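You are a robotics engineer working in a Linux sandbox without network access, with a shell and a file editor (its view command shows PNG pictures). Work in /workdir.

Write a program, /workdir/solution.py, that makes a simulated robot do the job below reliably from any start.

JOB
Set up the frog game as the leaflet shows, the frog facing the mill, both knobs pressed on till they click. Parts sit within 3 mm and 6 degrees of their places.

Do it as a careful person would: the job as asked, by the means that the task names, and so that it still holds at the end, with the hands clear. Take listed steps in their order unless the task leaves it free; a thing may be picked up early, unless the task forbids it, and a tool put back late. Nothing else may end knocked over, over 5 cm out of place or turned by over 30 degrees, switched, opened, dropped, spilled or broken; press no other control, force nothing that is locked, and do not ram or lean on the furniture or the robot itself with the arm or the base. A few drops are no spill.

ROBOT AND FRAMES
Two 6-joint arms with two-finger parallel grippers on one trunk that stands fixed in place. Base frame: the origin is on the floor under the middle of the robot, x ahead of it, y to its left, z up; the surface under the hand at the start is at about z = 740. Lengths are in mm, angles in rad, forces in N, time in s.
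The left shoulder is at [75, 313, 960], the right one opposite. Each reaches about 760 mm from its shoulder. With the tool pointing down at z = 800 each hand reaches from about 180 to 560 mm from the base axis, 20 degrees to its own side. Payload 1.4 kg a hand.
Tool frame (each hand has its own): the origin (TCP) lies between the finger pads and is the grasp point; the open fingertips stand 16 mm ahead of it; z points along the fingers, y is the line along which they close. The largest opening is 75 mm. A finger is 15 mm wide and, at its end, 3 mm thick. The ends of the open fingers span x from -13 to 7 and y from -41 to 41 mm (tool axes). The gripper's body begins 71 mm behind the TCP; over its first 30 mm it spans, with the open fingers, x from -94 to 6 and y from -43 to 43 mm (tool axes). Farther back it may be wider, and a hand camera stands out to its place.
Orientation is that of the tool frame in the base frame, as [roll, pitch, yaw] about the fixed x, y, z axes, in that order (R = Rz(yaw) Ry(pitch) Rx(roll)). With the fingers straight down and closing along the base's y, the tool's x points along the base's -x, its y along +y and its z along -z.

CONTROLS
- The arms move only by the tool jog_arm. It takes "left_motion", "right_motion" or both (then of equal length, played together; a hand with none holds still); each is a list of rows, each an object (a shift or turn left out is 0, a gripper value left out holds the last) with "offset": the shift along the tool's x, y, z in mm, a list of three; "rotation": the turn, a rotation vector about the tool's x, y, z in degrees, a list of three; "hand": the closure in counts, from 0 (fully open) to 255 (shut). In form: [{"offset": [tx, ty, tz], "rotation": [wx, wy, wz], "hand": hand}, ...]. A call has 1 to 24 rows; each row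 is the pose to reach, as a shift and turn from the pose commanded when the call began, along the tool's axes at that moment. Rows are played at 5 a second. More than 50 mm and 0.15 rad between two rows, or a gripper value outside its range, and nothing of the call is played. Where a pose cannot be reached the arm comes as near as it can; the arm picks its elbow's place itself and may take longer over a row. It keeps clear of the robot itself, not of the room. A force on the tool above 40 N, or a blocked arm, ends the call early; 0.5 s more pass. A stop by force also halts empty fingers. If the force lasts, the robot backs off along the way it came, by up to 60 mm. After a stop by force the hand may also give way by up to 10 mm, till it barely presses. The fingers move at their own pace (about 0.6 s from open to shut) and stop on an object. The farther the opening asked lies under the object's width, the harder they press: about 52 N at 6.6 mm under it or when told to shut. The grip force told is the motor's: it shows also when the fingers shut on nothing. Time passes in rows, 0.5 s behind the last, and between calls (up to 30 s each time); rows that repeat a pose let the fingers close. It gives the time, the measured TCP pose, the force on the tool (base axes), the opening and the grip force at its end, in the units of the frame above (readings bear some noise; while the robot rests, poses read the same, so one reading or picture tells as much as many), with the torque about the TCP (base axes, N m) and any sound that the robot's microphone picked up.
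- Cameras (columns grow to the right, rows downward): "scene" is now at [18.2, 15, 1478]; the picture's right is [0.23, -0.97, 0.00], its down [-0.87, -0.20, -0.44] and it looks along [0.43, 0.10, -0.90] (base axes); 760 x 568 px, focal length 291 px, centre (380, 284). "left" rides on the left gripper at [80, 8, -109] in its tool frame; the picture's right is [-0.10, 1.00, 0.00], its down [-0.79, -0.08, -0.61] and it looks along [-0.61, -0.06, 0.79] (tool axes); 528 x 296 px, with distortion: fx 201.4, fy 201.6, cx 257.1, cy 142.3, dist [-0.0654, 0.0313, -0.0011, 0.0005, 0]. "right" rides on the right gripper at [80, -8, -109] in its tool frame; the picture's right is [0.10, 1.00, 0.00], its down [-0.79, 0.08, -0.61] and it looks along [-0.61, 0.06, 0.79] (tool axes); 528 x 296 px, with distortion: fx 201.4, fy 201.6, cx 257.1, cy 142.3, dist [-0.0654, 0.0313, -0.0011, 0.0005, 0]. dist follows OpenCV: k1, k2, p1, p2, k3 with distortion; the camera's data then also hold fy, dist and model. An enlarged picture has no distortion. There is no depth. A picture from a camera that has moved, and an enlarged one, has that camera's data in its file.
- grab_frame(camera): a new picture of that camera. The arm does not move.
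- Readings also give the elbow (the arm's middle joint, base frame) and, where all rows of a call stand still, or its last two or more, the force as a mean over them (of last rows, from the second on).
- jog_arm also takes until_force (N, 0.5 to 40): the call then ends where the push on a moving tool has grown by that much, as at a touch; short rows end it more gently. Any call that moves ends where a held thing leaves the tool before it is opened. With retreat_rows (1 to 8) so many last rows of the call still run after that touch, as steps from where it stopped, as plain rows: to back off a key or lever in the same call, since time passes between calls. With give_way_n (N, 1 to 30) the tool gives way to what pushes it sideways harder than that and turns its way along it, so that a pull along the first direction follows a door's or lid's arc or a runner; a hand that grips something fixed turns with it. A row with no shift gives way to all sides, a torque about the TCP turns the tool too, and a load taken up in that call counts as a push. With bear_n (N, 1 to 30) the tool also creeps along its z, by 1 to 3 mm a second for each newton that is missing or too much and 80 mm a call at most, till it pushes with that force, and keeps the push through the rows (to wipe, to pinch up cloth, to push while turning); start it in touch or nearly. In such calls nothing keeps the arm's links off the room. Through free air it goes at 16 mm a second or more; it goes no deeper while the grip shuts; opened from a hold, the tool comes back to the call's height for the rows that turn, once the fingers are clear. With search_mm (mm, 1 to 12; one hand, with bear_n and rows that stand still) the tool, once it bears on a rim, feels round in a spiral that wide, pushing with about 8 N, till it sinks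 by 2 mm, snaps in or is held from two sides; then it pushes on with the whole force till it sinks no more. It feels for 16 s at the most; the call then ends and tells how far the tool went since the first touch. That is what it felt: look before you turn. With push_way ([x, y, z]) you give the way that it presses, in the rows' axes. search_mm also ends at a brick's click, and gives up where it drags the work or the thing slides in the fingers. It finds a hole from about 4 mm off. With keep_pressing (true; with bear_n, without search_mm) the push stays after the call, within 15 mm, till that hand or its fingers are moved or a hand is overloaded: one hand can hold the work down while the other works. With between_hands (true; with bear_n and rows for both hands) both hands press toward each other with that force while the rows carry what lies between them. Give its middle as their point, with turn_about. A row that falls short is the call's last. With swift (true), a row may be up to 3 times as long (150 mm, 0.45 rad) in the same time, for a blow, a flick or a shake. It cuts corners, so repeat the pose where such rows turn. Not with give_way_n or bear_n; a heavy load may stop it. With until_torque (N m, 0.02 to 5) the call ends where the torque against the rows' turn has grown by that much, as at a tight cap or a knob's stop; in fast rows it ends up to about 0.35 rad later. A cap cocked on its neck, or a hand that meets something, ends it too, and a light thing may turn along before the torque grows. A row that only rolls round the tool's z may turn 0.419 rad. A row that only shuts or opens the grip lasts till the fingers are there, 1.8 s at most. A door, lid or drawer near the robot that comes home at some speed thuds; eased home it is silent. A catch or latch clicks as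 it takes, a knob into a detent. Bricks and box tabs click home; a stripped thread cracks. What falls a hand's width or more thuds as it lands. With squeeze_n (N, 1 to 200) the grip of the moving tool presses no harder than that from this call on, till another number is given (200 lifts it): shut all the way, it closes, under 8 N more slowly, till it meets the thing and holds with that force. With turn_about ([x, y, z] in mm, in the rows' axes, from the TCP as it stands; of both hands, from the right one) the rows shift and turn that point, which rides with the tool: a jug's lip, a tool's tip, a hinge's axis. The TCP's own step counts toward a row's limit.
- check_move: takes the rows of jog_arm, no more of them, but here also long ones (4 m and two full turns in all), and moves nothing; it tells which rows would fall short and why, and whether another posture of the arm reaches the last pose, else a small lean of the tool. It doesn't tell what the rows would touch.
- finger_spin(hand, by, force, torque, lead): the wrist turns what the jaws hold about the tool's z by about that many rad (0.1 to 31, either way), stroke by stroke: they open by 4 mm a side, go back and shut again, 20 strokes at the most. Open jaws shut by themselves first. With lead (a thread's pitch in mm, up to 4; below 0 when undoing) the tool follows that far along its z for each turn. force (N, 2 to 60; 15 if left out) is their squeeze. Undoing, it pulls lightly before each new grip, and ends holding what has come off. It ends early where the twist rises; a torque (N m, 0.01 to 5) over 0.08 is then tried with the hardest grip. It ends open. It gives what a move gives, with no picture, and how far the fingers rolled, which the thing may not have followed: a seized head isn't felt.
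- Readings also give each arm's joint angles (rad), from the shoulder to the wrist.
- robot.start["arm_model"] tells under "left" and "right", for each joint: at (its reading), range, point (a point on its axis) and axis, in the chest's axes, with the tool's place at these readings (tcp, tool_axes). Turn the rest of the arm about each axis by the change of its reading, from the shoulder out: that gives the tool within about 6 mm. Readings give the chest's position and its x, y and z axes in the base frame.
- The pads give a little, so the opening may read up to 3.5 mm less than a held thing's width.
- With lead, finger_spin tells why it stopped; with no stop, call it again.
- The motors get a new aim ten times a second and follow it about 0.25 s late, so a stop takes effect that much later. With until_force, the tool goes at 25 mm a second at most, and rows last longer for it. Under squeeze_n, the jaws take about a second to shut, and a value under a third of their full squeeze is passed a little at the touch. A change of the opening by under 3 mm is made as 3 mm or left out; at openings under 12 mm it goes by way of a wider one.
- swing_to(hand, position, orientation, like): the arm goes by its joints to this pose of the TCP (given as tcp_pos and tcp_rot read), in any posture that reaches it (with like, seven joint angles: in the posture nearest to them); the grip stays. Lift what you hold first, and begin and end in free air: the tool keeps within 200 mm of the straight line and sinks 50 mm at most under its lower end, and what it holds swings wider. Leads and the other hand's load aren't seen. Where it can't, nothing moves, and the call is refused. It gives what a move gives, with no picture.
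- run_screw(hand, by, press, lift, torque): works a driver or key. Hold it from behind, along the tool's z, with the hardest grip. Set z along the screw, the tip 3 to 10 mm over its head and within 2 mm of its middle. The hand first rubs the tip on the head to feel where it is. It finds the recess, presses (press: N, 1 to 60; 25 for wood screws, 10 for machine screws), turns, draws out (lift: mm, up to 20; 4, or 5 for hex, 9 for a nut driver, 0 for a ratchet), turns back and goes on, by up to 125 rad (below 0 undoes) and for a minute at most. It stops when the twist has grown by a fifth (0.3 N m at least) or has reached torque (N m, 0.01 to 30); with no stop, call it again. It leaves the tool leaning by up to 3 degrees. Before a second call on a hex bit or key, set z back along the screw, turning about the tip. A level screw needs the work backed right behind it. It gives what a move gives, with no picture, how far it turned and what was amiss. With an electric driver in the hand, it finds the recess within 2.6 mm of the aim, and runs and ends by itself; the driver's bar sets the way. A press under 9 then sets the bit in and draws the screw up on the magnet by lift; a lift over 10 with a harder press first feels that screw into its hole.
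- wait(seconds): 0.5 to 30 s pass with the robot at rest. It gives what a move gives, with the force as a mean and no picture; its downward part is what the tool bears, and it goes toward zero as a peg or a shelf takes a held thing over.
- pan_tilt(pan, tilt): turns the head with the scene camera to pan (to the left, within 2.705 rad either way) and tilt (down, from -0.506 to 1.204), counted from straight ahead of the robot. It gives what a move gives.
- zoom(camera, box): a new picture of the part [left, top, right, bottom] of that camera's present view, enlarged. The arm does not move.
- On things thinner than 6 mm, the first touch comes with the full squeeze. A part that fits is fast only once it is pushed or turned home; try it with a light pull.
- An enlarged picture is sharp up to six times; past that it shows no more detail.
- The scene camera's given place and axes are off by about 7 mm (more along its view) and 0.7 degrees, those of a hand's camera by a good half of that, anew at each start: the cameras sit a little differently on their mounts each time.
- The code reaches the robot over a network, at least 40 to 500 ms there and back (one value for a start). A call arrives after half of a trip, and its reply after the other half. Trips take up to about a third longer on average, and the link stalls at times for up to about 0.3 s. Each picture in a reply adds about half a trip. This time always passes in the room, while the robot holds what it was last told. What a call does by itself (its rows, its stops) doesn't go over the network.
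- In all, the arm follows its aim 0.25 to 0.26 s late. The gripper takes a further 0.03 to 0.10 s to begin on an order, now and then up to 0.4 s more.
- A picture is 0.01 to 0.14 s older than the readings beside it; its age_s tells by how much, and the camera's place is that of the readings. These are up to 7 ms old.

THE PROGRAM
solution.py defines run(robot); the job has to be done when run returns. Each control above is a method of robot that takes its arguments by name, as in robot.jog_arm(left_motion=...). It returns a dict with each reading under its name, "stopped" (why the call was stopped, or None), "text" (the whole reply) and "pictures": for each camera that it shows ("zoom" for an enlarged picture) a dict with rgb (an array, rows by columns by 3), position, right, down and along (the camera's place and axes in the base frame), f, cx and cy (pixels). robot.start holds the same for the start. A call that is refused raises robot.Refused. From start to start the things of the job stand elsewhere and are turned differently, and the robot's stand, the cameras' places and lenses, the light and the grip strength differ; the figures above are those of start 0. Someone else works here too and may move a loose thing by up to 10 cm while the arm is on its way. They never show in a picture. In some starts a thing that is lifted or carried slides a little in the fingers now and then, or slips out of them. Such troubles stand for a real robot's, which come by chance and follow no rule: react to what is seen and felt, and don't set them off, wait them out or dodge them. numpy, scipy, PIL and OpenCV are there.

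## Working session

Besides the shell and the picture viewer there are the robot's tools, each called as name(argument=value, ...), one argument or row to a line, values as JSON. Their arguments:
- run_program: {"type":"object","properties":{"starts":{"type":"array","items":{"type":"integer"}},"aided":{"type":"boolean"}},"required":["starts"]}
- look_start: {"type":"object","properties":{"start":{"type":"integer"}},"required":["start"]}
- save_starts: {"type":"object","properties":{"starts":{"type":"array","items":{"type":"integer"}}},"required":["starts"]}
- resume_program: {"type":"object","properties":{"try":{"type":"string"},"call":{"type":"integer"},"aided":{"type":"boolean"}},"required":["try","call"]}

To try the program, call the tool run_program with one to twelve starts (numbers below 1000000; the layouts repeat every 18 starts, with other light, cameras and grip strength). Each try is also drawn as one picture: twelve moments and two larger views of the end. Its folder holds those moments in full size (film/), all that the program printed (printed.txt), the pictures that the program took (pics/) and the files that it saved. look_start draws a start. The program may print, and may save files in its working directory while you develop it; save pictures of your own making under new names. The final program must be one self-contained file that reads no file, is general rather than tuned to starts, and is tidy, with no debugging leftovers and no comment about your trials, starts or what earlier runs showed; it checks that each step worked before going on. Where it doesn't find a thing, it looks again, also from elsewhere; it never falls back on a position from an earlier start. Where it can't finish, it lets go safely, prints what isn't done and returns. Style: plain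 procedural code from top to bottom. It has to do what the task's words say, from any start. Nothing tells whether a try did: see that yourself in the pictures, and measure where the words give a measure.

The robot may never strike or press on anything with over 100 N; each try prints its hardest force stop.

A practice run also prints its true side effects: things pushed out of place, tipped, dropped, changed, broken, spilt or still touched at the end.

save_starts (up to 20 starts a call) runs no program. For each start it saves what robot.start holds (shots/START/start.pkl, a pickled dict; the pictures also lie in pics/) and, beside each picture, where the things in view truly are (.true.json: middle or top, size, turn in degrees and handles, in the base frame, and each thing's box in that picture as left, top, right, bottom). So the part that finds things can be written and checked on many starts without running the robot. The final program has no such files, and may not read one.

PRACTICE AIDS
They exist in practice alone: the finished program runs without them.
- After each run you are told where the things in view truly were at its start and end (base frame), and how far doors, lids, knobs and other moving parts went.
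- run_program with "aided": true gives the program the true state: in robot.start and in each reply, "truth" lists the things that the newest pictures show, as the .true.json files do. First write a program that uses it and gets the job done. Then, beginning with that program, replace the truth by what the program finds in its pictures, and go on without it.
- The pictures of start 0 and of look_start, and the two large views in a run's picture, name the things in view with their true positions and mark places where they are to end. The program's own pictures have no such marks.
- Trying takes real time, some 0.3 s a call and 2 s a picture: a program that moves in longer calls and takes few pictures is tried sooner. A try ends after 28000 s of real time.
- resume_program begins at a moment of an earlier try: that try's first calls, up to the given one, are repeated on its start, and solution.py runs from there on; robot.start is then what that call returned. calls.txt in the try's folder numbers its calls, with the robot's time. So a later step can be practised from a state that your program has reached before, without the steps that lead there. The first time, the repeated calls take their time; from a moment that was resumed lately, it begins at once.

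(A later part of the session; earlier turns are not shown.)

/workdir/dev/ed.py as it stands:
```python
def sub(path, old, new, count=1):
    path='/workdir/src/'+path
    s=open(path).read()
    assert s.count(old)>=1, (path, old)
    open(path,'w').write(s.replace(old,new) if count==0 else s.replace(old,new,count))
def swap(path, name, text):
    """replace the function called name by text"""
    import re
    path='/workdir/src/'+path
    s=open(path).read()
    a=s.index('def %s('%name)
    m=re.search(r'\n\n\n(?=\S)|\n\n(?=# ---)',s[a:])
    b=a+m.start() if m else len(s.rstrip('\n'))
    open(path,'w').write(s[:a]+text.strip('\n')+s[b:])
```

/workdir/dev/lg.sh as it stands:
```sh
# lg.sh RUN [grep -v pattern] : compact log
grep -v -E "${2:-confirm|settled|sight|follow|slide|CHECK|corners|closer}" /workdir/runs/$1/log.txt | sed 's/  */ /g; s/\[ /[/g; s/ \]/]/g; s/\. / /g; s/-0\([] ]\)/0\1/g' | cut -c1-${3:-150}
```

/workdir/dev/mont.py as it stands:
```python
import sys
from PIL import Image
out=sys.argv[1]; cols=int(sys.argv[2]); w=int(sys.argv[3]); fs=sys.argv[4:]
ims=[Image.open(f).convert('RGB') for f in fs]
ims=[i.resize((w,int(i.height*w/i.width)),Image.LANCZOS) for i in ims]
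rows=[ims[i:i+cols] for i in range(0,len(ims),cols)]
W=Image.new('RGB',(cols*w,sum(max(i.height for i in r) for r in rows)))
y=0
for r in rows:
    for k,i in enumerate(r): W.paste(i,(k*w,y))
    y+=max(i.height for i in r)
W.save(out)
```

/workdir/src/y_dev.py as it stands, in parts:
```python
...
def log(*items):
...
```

run_program(
  starts=[0,3,12],
  aided=true,
)

```text
start 0: the program ran to its end; ended at 323 s after 228 calls; force stops 0; side effects: frog wheel is still touched; picture: runs/012_start0/film.png
truly, at the start (base frame, mm): tall post middle [511.0, 350.0, 794.0], turned -93.0 degrees; short post middle [396.0, 269.0, 769.0], turned -63.0 degrees; tall post middle [574.0, 432.0, 794.0], turned -84.0 degrees; short post middle [378.0, 405.0, 769.0], turned -110.0 degrees; back panel middle [540.0, 310.0, 792.0], turned 0.0 degrees; side panel middle [540.0, 260.0, 784.0], turned 0.0 degrees; side panel middle [540.0, 210.0, 784.0], turned 0.0 degrees; cast frog middle [655.0, -268.0, 773.0], turned -99.0 degrees; mill frame middle [560.0, -236.0, 763.0], turned -128.0 degrees; paddle wheel middle [446.0, -243.0, 753.0], turned -56.0 degrees; bridge middle [603.0, -369.0, 767.0], turned -104.0 degrees; bridge middle [496.0, -341.0, 767.0], turned -119.0 degrees; post knob middle [375.0, -271.0, 754.0], turned -117.0 degrees; post knob middle [387.0, -341.0, 754.0], turned -69.0 degrees
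truly, at the end (base frame, mm): tall post middle [511.0, 350.0, 794.0], turned -93.0 degrees; short post middle [396.0, 269.0, 769.0], turned -63.0 degrees; tall post middle [574.0, 432.0, 794.0], turned -84.0 degrees; short post middle [378.0, 405.0, 769.0], turned -110.0 degrees; back panel middle [540.0, 310.0, 792.0], turned 0.0 degrees; side panel middle [540.0, 260.0, 784.0], turned 0.0 degrees; side panel middle [540.0, 210.0, 784.0], turned 0.0 degrees; cast frog middle [418.0, -15.0, 798.0], turned -91.0 degrees; mill frame middle [320.0, -15.0, 788.0], turned -91.0 degrees; paddle wheel middle [444.0, 502.0, 788.0], turned -150.0 degrees; bridge middle [603.0, -369.0, 767.0], turned -104.0 degrees; bridge middle [496.0, -341.0, 767.0], turned -119.0 degrees; post knob middle [375.0, -271.0, 754.0], turned -117.0 degrees; post knob middle [387.0, -341.0, 754.0], turned -69.0 degrees

start 3: the program ran to its end; ended at 901 s after 644 calls; force stops 4, the hardest at 48 N; side effects: none; picture: runs/012_start3/film.png
truly, at the start (base frame, mm): tall post middle [766.0, 260.0, 794.0], turned -87.0 degrees; short post middle [494.0, 357.0, 769.0], turned -112.0 degrees; tall post middle [565.0, 352.0, 794.0], turned -70.0 degrees; short post middle [306.0, 268.0, 769.0], turned -114.0 degrees; back panel middle [540.0, 310.0, 792.0], turned 0.0 degrees; side panel middle [540.0, 260.0, 784.0], turned 0.0 degrees; side panel middle [540.0, 210.0, 784.0], turned 0.0 degrees; cast frog middle [636.0, -280.0, 773.0], turned -99.0 degrees; mill frame middle [503.0, -255.0, 763.0], turned -129.0 degrees; paddle wheel middle [326.0, -151.0, 753.0], turned -58.0 degrees; bridge middle [613.0, -382.0, 767.0], turned -116.0 degrees; bridge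 middle [516.0, -346.0, 767.0], turned -117.0 degrees; post knob middle [398.0, -359.0, 754.0], turned -114.0 degrees; post knob middle [310.0, -398.0, 754.0], turned -98.0 degrees
truly, at the end (base frame, mm): tall post middle [661.0, -156.0, 812.0], turned 180.0 degrees; short post middle [378.0, 215.0, 769.0], turned 164.0 degrees; tall post middle [661.0, 128.0, 812.0], turned 180.0 degrees; short post middle [457.0, -156.0, 787.0], turned 180.0 degrees; back panel middle [540.0, 310.0, 792.0], turned 0.0 degrees; side panel middle [540.0, 260.0, 784.0], turned 0.0 degrees; side panel middle [540.0, 210.0, 784.0], turned 0.0 degrees; cast frog middle [599.0, -14.0, 798.0], turned -90.0 degrees; mill frame middle [501.0, -14.0, 788.0], turned -90.0 degrees; paddle wheel middle [502.0, -14.0, 799.0], turned 90.0 degrees; bridge middle [519.0, -100.0, 792.0], turned -90.0 degrees; bridge middle [520.0, 72.0, 792.0], turned -90.0 degrees; post knob middle [398.0, -359.0, 754.0], turned -114.0 degrees; post knob middle [310.0, -398.0, 754.0], turned -98.0 degrees

start 12: the program ran to its end; ended at 1174 s after 657 calls; force stops 1, the hardest at 44 N; side effects: none; picture: runs/012_start12/film.png
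truly, at the start (base frame, mm): tall post middle [628.0, 446.0, 794.0], turned -104.0 degrees; short post middle [420.0, 349.0, 769.0], turned -116.0 degrees; tall post middle [564.0, 380.0, 794.0], turned -89.0 degrees; short post middle [349.0, 270.0, 769.0], turned -53.0 degrees; back panel middle [540.0, 310.0, 792.0], turned 0.0 degrees; side panel middle [540.0, 260.0, 784.0], turned 0.0 degrees; side panel middle [540.0, 210.0, 784.0], turned 0.0 degrees; cast frog middle [765.0, -166.0, 773.0], turned -108.0 degrees; mill frame middle [629.0, -290.0, 763.0], turned -105.0 degrees; paddle wheel middle [428.0, -250.0, 753.0], turned -78.0 degrees; bridge middle [737.0, -260.0, 767.0], turned -118.0 degrees; bridge middle [508.0, -284.0, 767.0], turned -120.0 degrees; post knob middle [474.0, -363.0, 754.0], turned -67.0 degrees; post knob middle [326.0, -284.0, 754.0], turned -101.0 degrees
truly, at the end (base frame, mm): tall post middle [474.0, 129.0, 812.0], turned -87.0 degrees; short post middle [366.0, 216.0, 769.0], turned 165.0 degrees; tall post middle [489.0, -155.0, 812.0], turned 93.0 degrees; short post middle [285.0, -165.0, 787.0], turned -87.0 degrees; back panel middle [540.0, 310.0, 792.0], turned 0.0 degrees; side panel middle [540.0, 260.0, 784.0], turned 0.0 degrees; side panel middle [540.0, 210.0, 784.0], turned 0.0 degrees; cast frog middle [419.0, -16.0, 798.0], turned -86.0 degrees; mill frame middle [321.0, -21.0, 788.0], turned -87.0 degrees; paddle wheel middle [321.0, -19.0, 799.0], turned 93.0 degrees; bridge middle [344.0, -106.0, 792.0], turned -87.0 degrees; bridge middle [335.0, 66.0, 792.0], turned -87.0 degrees; post knob middle [474.0, -363.0, 754.0], turned -67.0 degrees; post knob middle [326.0, -284.0, 754.0], turned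 -101.0 degrees
```

```bash
cd /workdir; sh dev/lg.sh 012_start0 "confirm|settled|follow|slide|corners" | tail -32; echo; grep -h -E "PLAN|SETB|lost|CHECK" runs/012_start3/log.txt | cut -c1-190 | sed 's/  */ /g' | grep -v CHECK | tail -16;  echo; grep -h -E "PLAN|SETB|lost" runs/012_start12/log.txt | cut -c1-190 | sed 's/  */ /g' | tail -16
```

```text
195 sight right 0.66 [0 0.7 -0.6 0 -0.1 0.2] [0.1 0.3 0.1]
197 hold wheel (0.56 0.52 0.63 0.56) 25.70 [3.1 -1.1 0.9 2.4 7.7 0.6] (truth [0.1 0 0.3])
201 above [0 -1.5 -0.] [0.1 -1.2 0.]
202 below [2.6 -1.5 3.8]
204 hold wheel (0.50 0.56 0.52 0.49) 25.70 [0.1 -2.4 -1.2 2.5 1 0.7] (truth [1 -0.3 -1.5])
204 below [6 -1.9 4.]
207 hold wheel (0.46 0.48 0.43 0.34) 25.70 [-2 -2.2 -0.1 0.3 -2.4 0.1] (truth [1.2 -0.1 -3.7])
207 rests [9.1 -1.7 2.8] [0.6 3 -4.9]
211 CHECKPOINT 296.70 398.20 29.78
214 closer wheel 0.62 [-4.3 -1.2 0 0.4 -34.9 -0.8] (0.72 1.00)
215 closer wheel 0.59 [-0.1 0 0 0.2 0.3 0.1] (0.71 1.00)
215 PLAN wheel left 3.18 True 27 [0 2.4 16.9] [0 -0.3 -10.] (39 49)
218 approach wheel 0.51 [2 2.6 -2.7 0 0 -0.5]
224 hold wheel (0.33 0.38 0.37 0.31) 22.10 [-1.5 1.1 -0.3 -4.1 -4.1 0.4] (truth [-2.2 -0.1 -0.5])
224 SETBACK the wheel does not sit in the hand as it should
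228 hold wheel (0.31 0.31 0.26 0.20) 21.90 [-2.1 2.7 -0.4 -8.3 -2.9 3.] (truth [-5.3 -1.3 -1.])
228 in run
 recover()
 ~~~~~~~^^
 File "solution.py", line 1875, in recover
 put_down(hand)
 ~~~~~~~~^^^^^^
 File "solution.py", line 1868, in put_down
 set_down(hand, end)
 ~~~~~~~~^^^^^^^^^^^
 File "solution.py", line 1584, in set_down
 measure_hold(hand)
 ~~~~~~~~~~~~^^^^^^
 File "solution.py", line 1517, in measure_hold
 raise Setback("the %s does not sit in the hand as it should" % part["name"])
<run_path>.Setback: the wheel does not sit in the hand as it should


117 PLAN frog right 1.90 True 39 [-11.8 0. 40.3] [ 5.3 0. -8.5] (61 61)
157 PLAN mill right 1.03 True 60 [-2.5 0. 39.7] [ 1.4 0. -9.9] (75.00 75.00)
184 PLAN wheel right 1.71 True 27 [-0. 3.5 16.6] [ 0. -1.4 -9.9] (49 49)
212 PLAN bridge right 0.70 True 18 [-0. -2.5 50.7] [ 0. 1.4 -9.9] (40 40)
238 PLAN bridge right 6.07 True 64 [-6.6 0. 33. ] [ 4.4 0. -9. ] (75.00 75.00)
280 PLAN tall post left 10.16 True 24 [-4.5 0. 80.1] [ 8.8 0. -4.7] (46 46)
324 PLAN tall post left 1.55 True 24 [-2.1 0. 47.9] [ 0.3 0. -10. ] (46 46)
363 PLAN short post left 0.75 True 24 [-2.9 0. 53.4] [ 2.4 0. -9.7] (46 46)
417 PLAN short post left 0.89 True 24 [-2.1 0. 53.9] [ 0.3 0. -10. ] (46 46)
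477 SETBACK the arm stopped: stopped in row 2 (left hand): the force on the tool passed its limit at 48 N (the readings are from after the stop); the commanded pose is now the measured one
489 PLAN short post left 0.67 True 24 [-2.5 0. 53.7] [ 1.4 0. -9.9] (46 46)
523 SETBACK the arm stopped: stopped in row 3 (left hand): the force on the tool passed its limit at 47 N (the readings are from after the stop); the commanded pose is now the measured one
535 PLAN short post left 0.67 True 24 [-2.5 0. 53.7] [ 1.4 0. -9.9] (46 46)
556 SETBACK the arm stopped: stopped in row 6 (left hand): the force on the tool passed its limit at 43 N (the readings are from after the stop); the commanded pose is now the measured one
569 PLAN short post left 0.67 True 24 [-2.5 0. 53.7] [ 1.4 0. -9.9] (46 46)
590 SETBACK the arm stopped: stopped in row 3 (left hand): the force on the tool passed its limit at 47 N (the readings are from after the stop); the commanded pose is now the measured one

129 PLAN mill right 2.44 True 60 [-3.6 0. 38.7] [ 4.4 0. -9. ] (75.00 75.00)
161 PLAN wheel right 2.02 True 27 [-0. 3.5 16.6] [ 0. -1.4 -9.9] (49 49)
190 PLAN bridge right 0.63 True 18 [-0. 2.5 50.7] [ 0. -1.4 -9.9] (40 40)
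222 PLAN bridge right 11.72 True 18 [-0. 19.4 43.6] [ 0. -8.3 -5.6] (40 40)
248 PLAN tall post left 3.32 True 24 [-4.2 0. 57.5] [ 6.9 0. -7.2] (46 46)
259 SETBACK the arm stopped: stopped in row 6 (left hand): the held thing left the tool; the commanded pose is now the measured one
268 PLAN tall post left 10.44 False 24 [ 7.4 0. 100.3] [-7.9 0. -6.2] (46 46)
289 PLAN tall post left 3.27 True 24 [-4.2 0. 57.5] [ 6.9 0. -7.2] (46 46)
298 SETBACK the arm stopped: stopped in row 9 (left hand): the held thing left the tool; the commanded pose is now the measured one
305 PLAN tall post left 3.23 True 24 [-4.2 0. 57.5] [ 6.9 0. -7.2] (46 46)
365 PLAN tall post left 1.57 True 24 [-3.8 0. 58.3] [ 5.3 0. -8.5] (46 46)
425 PLAN short post left 0.74 True 24 [-2.9 0. 53.4] [ 2.4 0. -9.7] (46 46)
478 PLAN short post left 1.14 True 24 [-1.7 0. 54.1] [ -0.7 0. -10. ] (46 46)
543 SETBACK the short post does not go into its socket
556 PLAN short post left 0.65 True 24 [-2.5 0. 53.7] [ 1.4 0. -9.9] (46 46)
615 SETBACK the arm stopped: stopped in row 3 (left hand): the force on the tool passed its limit at 44 N (the readings are from after the stop); the commanded pose is now the measured one
```

View /workdir/runs/012_start3/film.png

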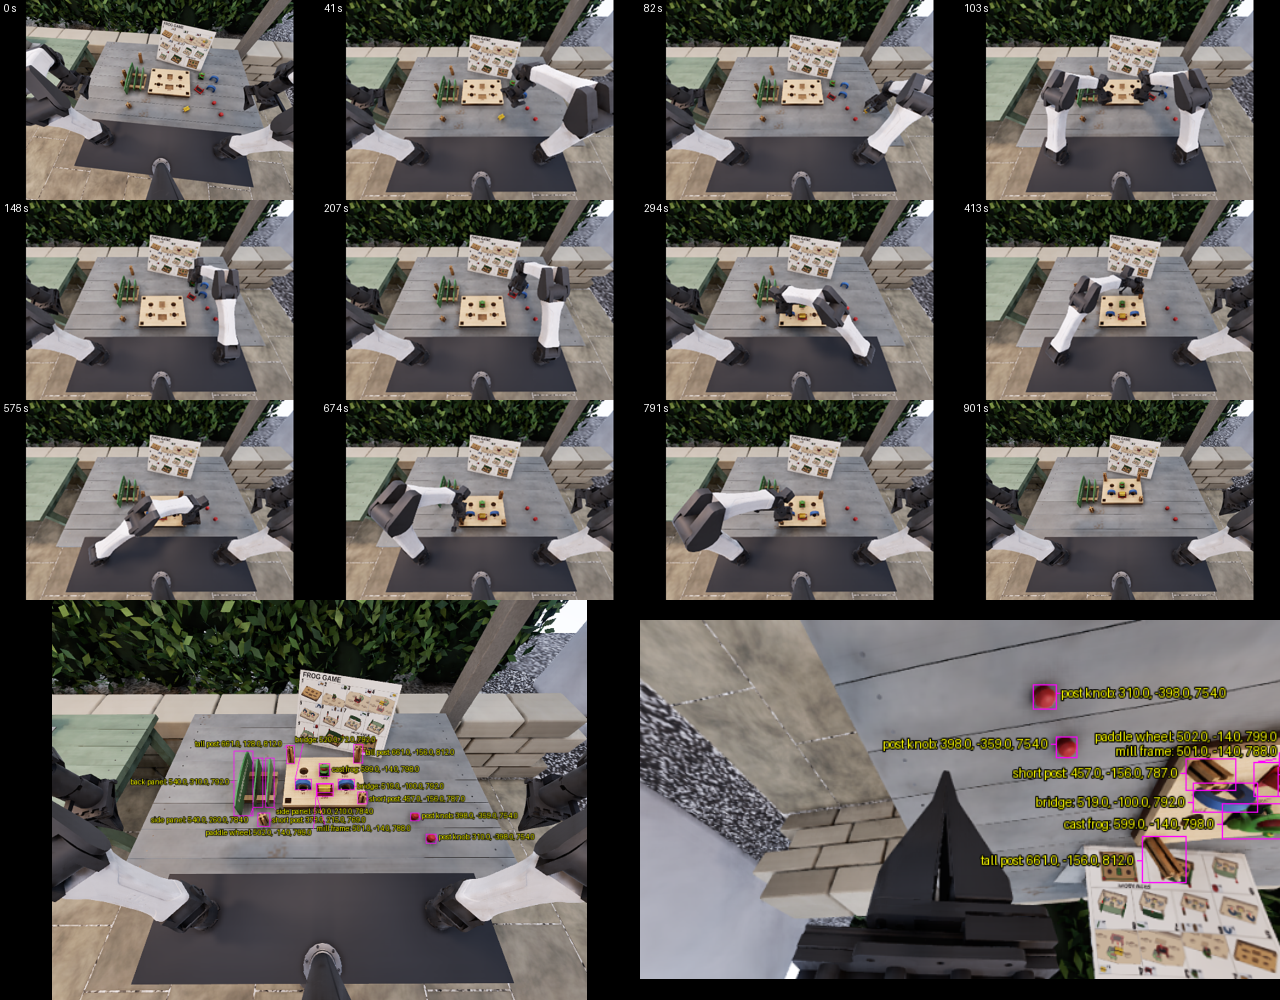

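```bash
cd /workdir; sh dev/lg.sh 012_start3 "confirm|settled|follow|corners|closer|CHECK" 130 | awk '$1>=417 && $1<=477'; sh dev/lg.sh 012_start3 "confirm|settled|corners" | awk '$1>600' | cut -c1-110; echo; sh dev/lg.sh 012_start12 "settled|follow|corners" | awk '$1>=246 && $1<=322'
```

```text
417 PLAN short post left 0.89 True 24 [-2.1 0 53.9] [0.3 0 -10.] (46 46)
419 approach short post 0.94 [0.4 1.2 -0.3 0.2 0.1 0.]
425 hold short post (0.91) 23.20 [0.7 -0.5 -0.4 -0.1 0 0.1] (truth [-0.9 0.7 0.8])
427 sight left 0.86 [0.7 0.4 -0.7 0.1 0.4 0.] [0.2 0.2 0.4]
429 hold short post (0.87 0.86) 23.20 [1.1 0.5 -2.2 -0.2 0.4 -0.1] (truth [-0.7 -0.5 1.3])
431 dip [1 1] [-3.2 -2.3 3.]
432 dipped [-2.2 -1.8 -1.3]
433 slid [0.7 0.6 -6.6] [-6 6.1 -0.4]
435 pushed [-0.7 -0.3 4.] [-0.3 0.3 -0.2]
437 pushed [-0.2 0.8 4.1] [0.1 0.1 -0.3]
439 sight left 0.85 [-0.8 0.2 0 0 0.2 -0.2] [0.2 0.2 0.4]
441 hold short post (0.88 0.87) 23.20 [-0.1 -0.2 0.8 -0.1 -0.1 0.1] (truth [-0.4 -0.4 1.2])
444 dip [-1 -1] [3.2 2.6 2.8]
445 dipped [2.3 2.2 -1.8]
446 slid [-0.7 -0.9 -5.3] [6.3 -6.2 -0.2]
447 slid [-0.5 -0.2 -7.] [0.4 -6.4 0.3]
449 pushed [-0.8 -0.1 3.9] [0.5 -0.1 -0.]
451 pushed [-0.9 0.2 3.9] [0.2 -0.1 -0.2]
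453 sight left 0.86 [0.1 0.7 0.1 0 0.2 -0.] [0.2 0.2 0.3]
455 hold short post (0.87 0.86) 23.20 [-0.3 0.1 -0.2 0 -0.1 -0.1] (truth [-0.8 -0.8 0.6])
458 dip [1 -1] [-3.7 2.5 2.8]
459 dipped [-2.7 3.1 -2.]
460 slid [0.6 -0.3 -5.7] [6.3 6 0.6]
462 pushed [-0.5 0.2 3.9] [0.3 0 0.2]
464 pushed [-0.6 0.6 4.] [0.2 0.1 0.]
466 sight left 0.87 [0 0.6 -0.4 -0.2 0 -0.] [0.2 0.2 0.4]
468 hold short post (0.86 0.86) 23.20 [0 0.1 0.2 0 0.3 -0.] (truth [-0.9 -0.5 0.7])
470 dip [-1 1] [3 -2.3 2.5]
471 dipped [2.7 -2.7 -2.1]
472 slid [1.9 -1.6 -2.6] [-6.7 -6.8 0.3]
473 slid [0 -2.9 -2.2] [-0.9 -6 -0.7]
474 pushed [-1.9 0.2 15.5] [-0.3 0 -0.1]
477 SETBACK the arm stopped: stopped in row 2 (left hand): the force on the tool passed its limit at 48 N (the readings are from a
604 sight left 0.88 [-0.4 0.4 -0.3 0.1 0.3 0.1] [0.1 0.2 0.3]
607 sight right 0.82 [0.6 -0.3 -0.1 0 0 0.] [0.1 0.1 0.2]
608 follow board [376.1 -18.3 774.] 0.46 0.91
620 follow board [406.9 -18.1 774.] 0.59 0.88
620 slide left 3.00 [-7.2 -1.4 2.8] [4.1 0.8 -0.4 -0.3 1.4 0.4]
620 slide right 3.00 [-5.6 0 0.6] [2.9 -0.4 -0.9 0.1 1.5 -0.7]
622 follow board [447.3 -18.1 774.] 0.60 0.92
622 slide left 4.93 [-5.5 0.5 1.] [3.4 0 3.3 0 -1.1 0.6]
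622 slide right 4.76 [-7.3 -2.2 2.8] [2.1 0.8 2.6 -0.2 -0.7 -0.7]
624 follow board [487 -18.6 774.] 0.62 0.89
624 slide left 4.89 [-7.3 1.1 -1.1] [3.8 0.9 2.3 -0.1 -0.7 0.5]
624 slide right 4.62 [-7.5 -1.5 -0.8] [2.3 0.4 2.5 -0.3 -0.8 -0.7]
626 follow board [526.4 -18.7 774.] 0.22 0.82
626 slide left 5.02 [-6.4 1.8 1.2] [3.4 -0.5 3.9 0.1 -1 1.1]
626 slide right 4.62 [-6.8 -1.3 -0.3] [2.5 0.3 3.4 -0.1 -0.6 -0.4]
628 follow board [536.9 -18.8 774.] 0.23 0.77
628 slide left 4.91 [-9 2 1.4] [4.2 0.7 1.9 -0.1 0.1 0.6]
628 slide right 4.67 [-9.8 -1.4 0.5] [3 0.1 2.2 0 0.3 -0.7]
630 follow board [547.8 -18.7 774.] 0.34 0.78
630 slide left 5.92 [-8.6 2.1 0.4] [3.6 -0.4 4.5 -0.3 -1.3 0.3]
630 slide right 5.70 [-8.4 -0.9 2.] [2.6 1 5.5 -0.1 -1.1 -0.5]
632 follow board [547.8 -18.8 774.] 0.34 0.73
632 slide left 5.63 [-9.1 1.3 0.] [4.2 0 3.9 0.1 -0.6 0.4]
632 slide right 5.33 [-9.6 -0.5 1.4] [3 0.7 5.2 -0.3 -0.1 -0.5]
634 follow board [547.9 -18.9 774.] 0.35 0.72
634 slide left 6.21 [-8.4 1 1.5] [4.4 0.2 4 0 -0.4 0.4]
634 slide right 5.83 [-9.3 -1.6 1.9] [3.2 1 4.9 -0.1 0 -0.6]
636 follow board [547.9 -18.8 774.] 0.31 0.73
636 slide left 6.77 [-10.9 1.3 2.] [4.4 0 3.9 0.1 -0.5 0.5]
636 slide right 6.31 [-6.4 0.4 2.8] [3.4 0.9 4.5 0 -0.1 -0.5]
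638 follow board [560.5 -18.7 774.] 0.25 0.79
638 slide left 7.32 [-3.2 0.2 -0.4] [3.1 -1.4 7.8 0 -2.9 0.6]
638 slide right 6.81 [-5.5 -0.9 0.3] [1.6 2.2 7.7 0.2 -2.8 -0.7]
643 follow board [560.5 -18.7 774.] 0.22 0.96

248 closer tall post 0.83 [0.2 0.1 0 0.1 -0.2 -0.] (1.00 1.00)
248 PLAN tall post left 3.32 True 24 [-4.2 0 57.5] [6.9 0 -7.2] (46 46)
251 approach tall post 0.79 [-0.2 0.3 -1.1 0 0 -0.1]
257 hold tall post (0.83 0.82) 23.20 [-0.3 -0.3 0.3 0.3 0.2 0.] (truth [1.3 -0.6 -0.6])
258 HEARD {'stopped': 'stopped in row 6 (left hand): the held thing left the tool; the commanded pose is now the measured one', 'time': 432.1, 'heard'
259 SETBACK the arm stopped: stopped in row 6 (left hand): the held thing left the tool; the commanded pose is now the measured one
262 CHECKPOINT 440.00 603.99 29.43
265 confirm tall post 150.51 [428.9 343.3 739.9] -122.58 ((tall 0.43) (tall 0.44) (tall 0.36))
266 confirm tall post 59.75 [469.3 325.9 739.9] -124.00 ((tall 0.16) (tall 0.18) (tall 0.17))
267 confirm tall post 405.32 [542.8 373.1 749.6] -27.95 ((tall 0.86) (tall 0.79) (tall 0.86) (tall 0.79))
268 closer tall post 0.85 [-0.1 0 0.1 0 0 -0.] (0.99 1.00)
268 PLAN tall post left 10.44 False 24 [7.4 0 100.3] [-7.9 0 -6.2] (46 46)
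271 approach tall post 0.89 [-1.8 -1.2 0.5 -0.6 -1.3 -2.1]
277 hold tall post (0.89) 23.20 [-1.9 0.2 0.8 0 -0.8 -0.] (truth [1.6 -1 0.1])
279 hold tall post (0.79 0.78 0.75) 23.20 [0 0 0.1 0 0.1 0.] (truth [-0.1 0.3 -1.3])
286 CHECKPOINT 480.00 666.30 34.49
289 closer tall post 0.80 [1.3 -1.2 0 0.3 -0.2 0.4] (0.97 1.00)
289 PLAN tall post left 3.27 True 24 [-4.2 0 57.5] [6.9 0 -7.2] (46 46)
291 approach tall post 0.86 [-0.9 0.4 -0.2 0.2 0.4 0.3]
296 hold tall post (0.80 0.80) 23.20 [-1.1 -0.1 0.4 0.3 1.2 0.4] (truth [1 1.5 0.7])
297 HEARD {'stopped': 'stopped in row 9 (left hand): the held thing left the tool; the commanded pose is now the measured one', 'time': 496.7, 'heard'
298 SETBACK the arm stopped: stopped in row 9 (left hand): the held thing left the tool; the commanded pose is now the measured one
301 CHECKPOINT 503.50 707.59 36.21
304 confirm tall post 415.50 [389 480.3 740.] -149.39 ((tall 0.80) (tall 0.41) (tall 0.81))
305 closer tall post 0.81 [0.1 0.1 0 0.1 -0.1 0.] (0.99 1.00)
305 PLAN tall post left 3.23 True 24 [-4.2 0 57.5] [6.9 0 -7.2] (46 46)
308 approach tall post 0.81 [-1.3 0.7 -0.1 0.2 0.3 0.3]
314 hold tall post (0.83 0.82) 23.20 [0.1 -0.5 -0.3 0.2 0.1 -0.5] (truth [0.9 -0.2 0.5])
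317 sight left 0.97 [-0.7 0.3 -0.8 0.3 0 -0.1] [0.2 0.3 0.2]
319 hold tall post (0.87 0.87) 23.20 [0.6 0.1 -0.6 -0.3 0.5 -0.1] (truth [-0.3 -0.5 0.4])
321 dip [-1 -1] [2.4 -2.5 2.6]
322 dipped [2 -2.5 -2.7]
```

```bash
cd /workdir; sh dev/lg.sh 012_start0 "confirm|settled|follow|slide|corners" | awk '$1>=150 && $1<=196'; cd runs/012_start0; ls | grep -E "fit_(1[5-9]|2)" | tr '\n' ' '
```

```text
150 slid [-0.6 1 -6.9] [-4.3 4.7 0.]
152 pushed [-0.5 -0.1 -0.1] [-0.1 0.2 0.2]
156 CHECKPOINT 222.10 280.68 20.70
159 closer wheel 0.69 [0.1 -0.1 -0.1 -0.1 -0.3 0.] (1.00 1.00)
159 PLAN wheel right 1.87 True 27 [0 3.5 16.6] [0 -1.4 -9.9] (49 49)
162 approach wheel 0.67 [0.1 -2.1 -1.5 0.1 -0.1 0.5]
168 hold wheel (0.68 0.67 0.63) 25.70 [-0.5 0.1 -0.4 1.1 -0.7 1.4] (truth [2.4 -3 -1.3])
171 sight right 0.90 [-0.1 -1.1 -0.6 -0.2 0 -0.1] [0.1 0.2 0.3]
173 hold wheel (0.66 0.65 0.60) 25.70 [0.2 0.5 -1.3 0.1 -0.1 -1.5] (truth [-0.1 -0.2 -0.4])
179 above [0 0 0.] [0.8 1.4 -1.1]
180 below [-0.2 1.8 7.3]
182 hold wheel (0.33 0.36 0.30 0.45) 25.70 [2.5 -0.2 -2.6 0.2 24.2 1.2] (truth [1.2 -0.9 -2.2])
182 below [1.2 -1.5 9.3]
185 sight right 0.78 [-1 1.5 -0.6 0 0 -0.1] [0.1 0.2 0.2]
187 hold wheel (0.20 0.14 0.71) 25.70 [2.9 0 -3.7 -0.8 19 -0.6] (truth [0.3 -0.3 -0.4])
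190 above [0 1.5 0.] [0.4 1.9 0.4]
191 below [-0.1 2.6 3.1]
193 hold wheel (0.47 0.47 0.45 0.48) 25.70 [-2.3 1 -3.4 -2.1 5.5 -1.3] (truth [-0.9 0.1 2.4])
193 below [0.1 1.5 6.9]
195 sight right 0.66 [0 0.7 -0.6 0 -0.1 0.2] [0.1 0.3 0.1]
fit_159_scene_wheel.jpg fit_162_right_wheel.jpg fit_168_right_wheel.jpg fit_171_right_sight.jpg fit_173_right_wheel.jpg fit_173_scene_wheel.jpg fit_182_right_wheel.jpg fit_182_scene_wheel.jpg fit_185_right_sight.jpg fit_187_right_wheel.jpg fit_187_scene_wheel.jpg fit_193_right_wheel.jpg fit_193_scene_wheel.jpg fit_195_right_sight.jpg fit_197_right_wheel.jpg fit_197_scene_wheel.jpg fit_204_right_wheel.jpg fit_204_scene_wheel.jpg fit_207_right_wheel.jpg fit_207_scene_wheel.jpg fit_214_scene_wheel.jpg fit_215_scene_wheel.jpg fit_218_left_wheel.jpg fit_224_left_wheel.jpg fit_228_left_wheel.jpg 
```

```bash
cd /workdir/runs/012_start0; python ../../dev/mont.py ../../dev/m.png 3 460 fit_168_right_wheel.jpg fit_173_right_wheel.jpg fit_173_scene_wheel.jpg fit_182_right_wheel.jpg fit_182_scene_wheel.jpg fit_187_right_wheel.jpg; grep HEARD ../012_start12/log.txt | cut -c150-520; sed -n '252,259p;292,298p' ../012_start12/calls.txt | tr '\n' ';'; sh ../../dev/lg.sh 012_start3 "confirm|follow|corners|closer|CHECK" 130 | awk '$1>=474 && $1<=480'; sed -n '474,478p' ../012_start3/calls.txt
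```

```text
': 'thud', 'stopped in row 6 (left hand)': 'the held thing left the tool; the commanded pose is now the measured one'} s: [[1.0, 0.0, 0.0], [0.0, 1.0, 0.0], [0.0, 0.0, 1.0]]
': 'thud', 'stopped in row 9 (left hand)': 'the held thing left the tool; the commanded pose is now the measured one'} s: [[1.0, 0.0, 0.0], [0.0, 1.0, 0.0], [0.0, 0.0, 1.0]]
252 422.2 s jog_arm;253 423.9 s jog_arm;254 425.0 s jog_arm;255 426.5 s jog_arm;256 428.6 s jog_arm;257 428.9 s zoom;258 432.1 s jog_arm;259 433.2 s swing_to;292 487.5 s jog_arm;293 489.2 s jog_arm;294 491.2 s jog_arm;295 493.3 s jog_arm;296 493.6 s zoom;297 496.7 s jog_arm;298 497.8 s swing_to;474 pushed [-1.9 0.2 15.5] [-0.3 0 -0.1]
477 SETBACK the arm stopped: stopped in row 2 (left hand): the force on the tool passed its limit at 48 N (the readings are from a
480 hold short post (0.92) 23.20 [-1.5 0 0.5 -0.1 -1.1 -0.2] (truth [-1.8 1.3 -0.4])
474 671.4 s jog_arm
475 674.3 s jog_arm
476 675.2 s jog_arm
477 676.0 s swing_to
478 678.0 s jog_arm
```

View /workdir/dev/m.png

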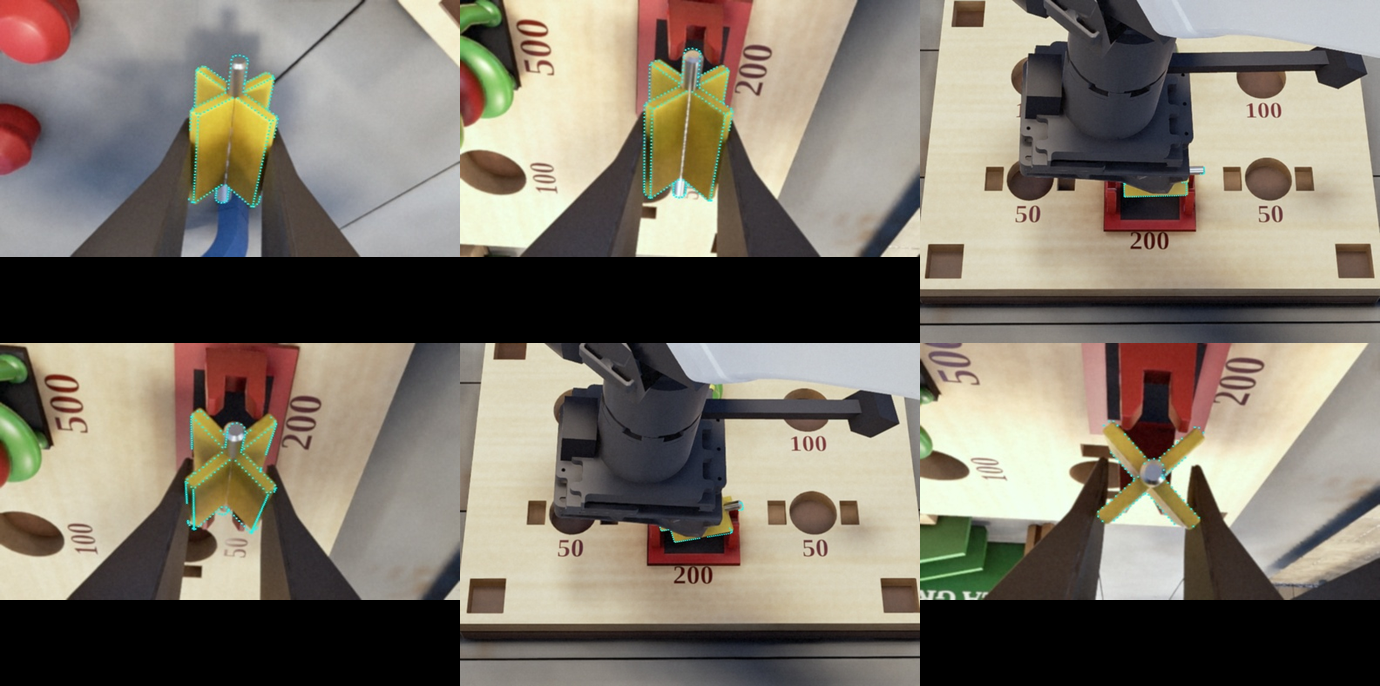

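```bash
cd /workdir
cat > solution.py <<'E'
import cv2, numpy as np
def run(robot):
    rows=[]
    for k in range(6):
        a=robot.zoom(camera="right",box=[160,20,360,132])["pictures"]["zoom"]["rgb"]
        cv2.imwrite("d%d.png"%k,a[...,::-1])
        r=robot.jog_arm(right_motion=[{"offset":[0.28,0,2.0]}]*2)
        print(r["right_tcp_pos"],r["right_wrist_force"],r["right_grip_width"])
E
```

```text
(no output)
```

resume_program(
  try="012_start0",
  call=179,
)

```text
start 0: the program ran to its end; ended at 258 s after 12 calls; force stops 0; side effects: frog wheel is still touched; picture: runs/013_start0/film.png
truly, at the start (base frame, mm): tall post middle [511.0, 350.0, 794.0], turned -93.0 degrees; short post middle [396.0, 269.0, 769.0], turned -63.0 degrees; tall post middle [574.0, 432.0, 794.0], turned -84.0 degrees; short post middle [378.0, 405.0, 769.0], turned -110.0 degrees; back panel middle [540.0, 310.0, 792.0], turned 0.0 degrees; side panel middle [540.0, 260.0, 784.0], turned 0.0 degrees; side panel middle [540.0, 210.0, 784.0], turned 0.0 degrees; cast frog middle [655.0, -268.0, 773.0], turned -99.0 degrees; mill frame middle [560.0, -236.0, 763.0], turned -128.0 degrees; paddle wheel middle [446.0, -243.0, 753.0], turned -56.0 degrees; bridge middle [603.0, -369.0, 767.0], turned -104.0 degrees; bridge middle [496.0, -341.0, 767.0], turned -119.0 degrees; post knob middle [375.0, -271.0, 754.0], turned -117.0 degrees; post knob middle [387.0, -341.0, 754.0], turned -69.0 degrees
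truly, at the end (base frame, mm): tall post middle [511.0, 350.0, 794.0], turned -93.0 degrees; short post middle [396.0, 269.0, 769.0], turned -63.0 degrees; tall post middle [574.0, 432.0, 794.0], turned -84.0 degrees; short post middle [378.0, 405.0, 769.0], turned -110.0 degrees; back panel middle [540.0, 310.0, 792.0], turned 0.0 degrees; side panel middle [540.0, 260.0, 784.0], turned 0.0 degrees; side panel middle [540.0, 210.0, 784.0], turned 0.0 degrees; cast frog middle [418.0, -15.0, 798.0], turned -91.0 degrees; mill frame middle [321.0, -15.0, 788.0], turned -90.0 degrees; paddle wheel middle [320.0, -16.0, 812.0], turned 91.0 degrees; bridge middle [603.0, -369.0, 767.0], turned -104.0 degrees; post knob middle [375.0, -271.0, 754.0], turned -117.0 degrees; game board middle [378.0, -15.0, 757.0], turned -90.0 degrees
[325.5, -22.2, 827.7] [0.6, 1.7, 3.4] 25.7
[325.4, -22.4, 827.3] [0.6, 2.7, 6.0] 25.7
[325.0, -21.7, 826.2] [0.3, 1.6, 7.2] 25.7
[325.6, -22.2, 824.7] [-0.1, 1.0, 8.3] 25.7
[325.3, -21.8, 823.7] [-0.2, 3.1, 10.4] 25.7
[325.2, -21.7, 823.2] [-0.4, 1.3, 14.2] 25.7
```

```bash
cd /workdir/runs/013_start0; python ../../dev/mont.py ../../dev/m.png 3 460 d0.png d1.png d2.png d3.png d4.png d5.png
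```

```text
(no output)
```

View /workdir/dev/m.png

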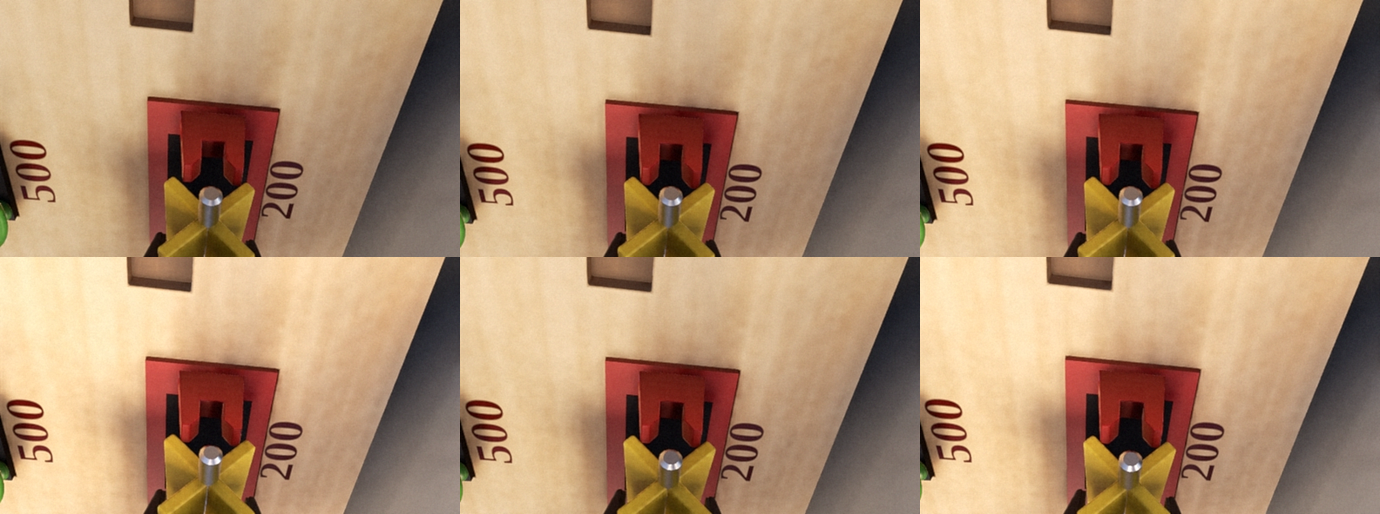

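```bash
cd /workdir; cat > dev/slips.py <<'E'
import sys,re,glob
import numpy as np
for d in sys.argv[1:]:
  for f in sorted(glob.glob('/workdir/runs/%s*/log.txt'%d)):
    out=[];n=0
    for l in open(f):
        m=re.match(r'(\d+) hold ([a-z ]+) [\(\d].*?\[(.*?)\]',l)
        if m:
            n+=1; v=np.array(m[3].split(),float)
            if np.linalg.norm(v[3:])>3.2 or np.linalg.norm(v[:3])>4: out.append('%s %s %s'%(m[1],m[2],' '.join('%.0f'%x for x in v)))
        if 'SETBACK' in l and 'left the tool' in l: out.append(l.split()[0]+' DROP')
    print(f.split('/')[-2],n,' | '.join(out))
E
python dev/slips.py 011 012
```

```text
011_start0 14 162 wheel 0 0 -2 2 3 -1 | 195 bridge -4 -0 -4 0 2 -1 | 204 bridge 10 -2 -0 2 7 1 | 248 bridge 1 0 -3 -0 4 0
011_start3 17 215 bridge -4 0 -4 -1 -0 0 | 226 bridge 5 -1 2 1 1 -0 | 262 bridge 5 0 -8 -1 5 1 | 275 bridge 1 1 -10 -1 5 0 | 275 bridge 15 1 -24 -2 31 -0
012_start0 14 182 wheel 2 -0 -3 0 24 1 | 187 wheel 3 -0 -4 -1 19 -1 | 193 wheel -2 1 -3 -2 6 -1 | 197 wheel 3 -1 1 2 8 1 | 224 wheel -2 1 -0 -4 -4 0 | 228 wheel -2 3 -0 -8 -3 3
012_start12 41 109 frog -6 -2 1 4 -0 1 | 115 frog 1 -1 1 3 2 0 | 230 bridge -7 0 1 0 -0 1 | 259 DROP | 298 DROP
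012_start3 42 
```

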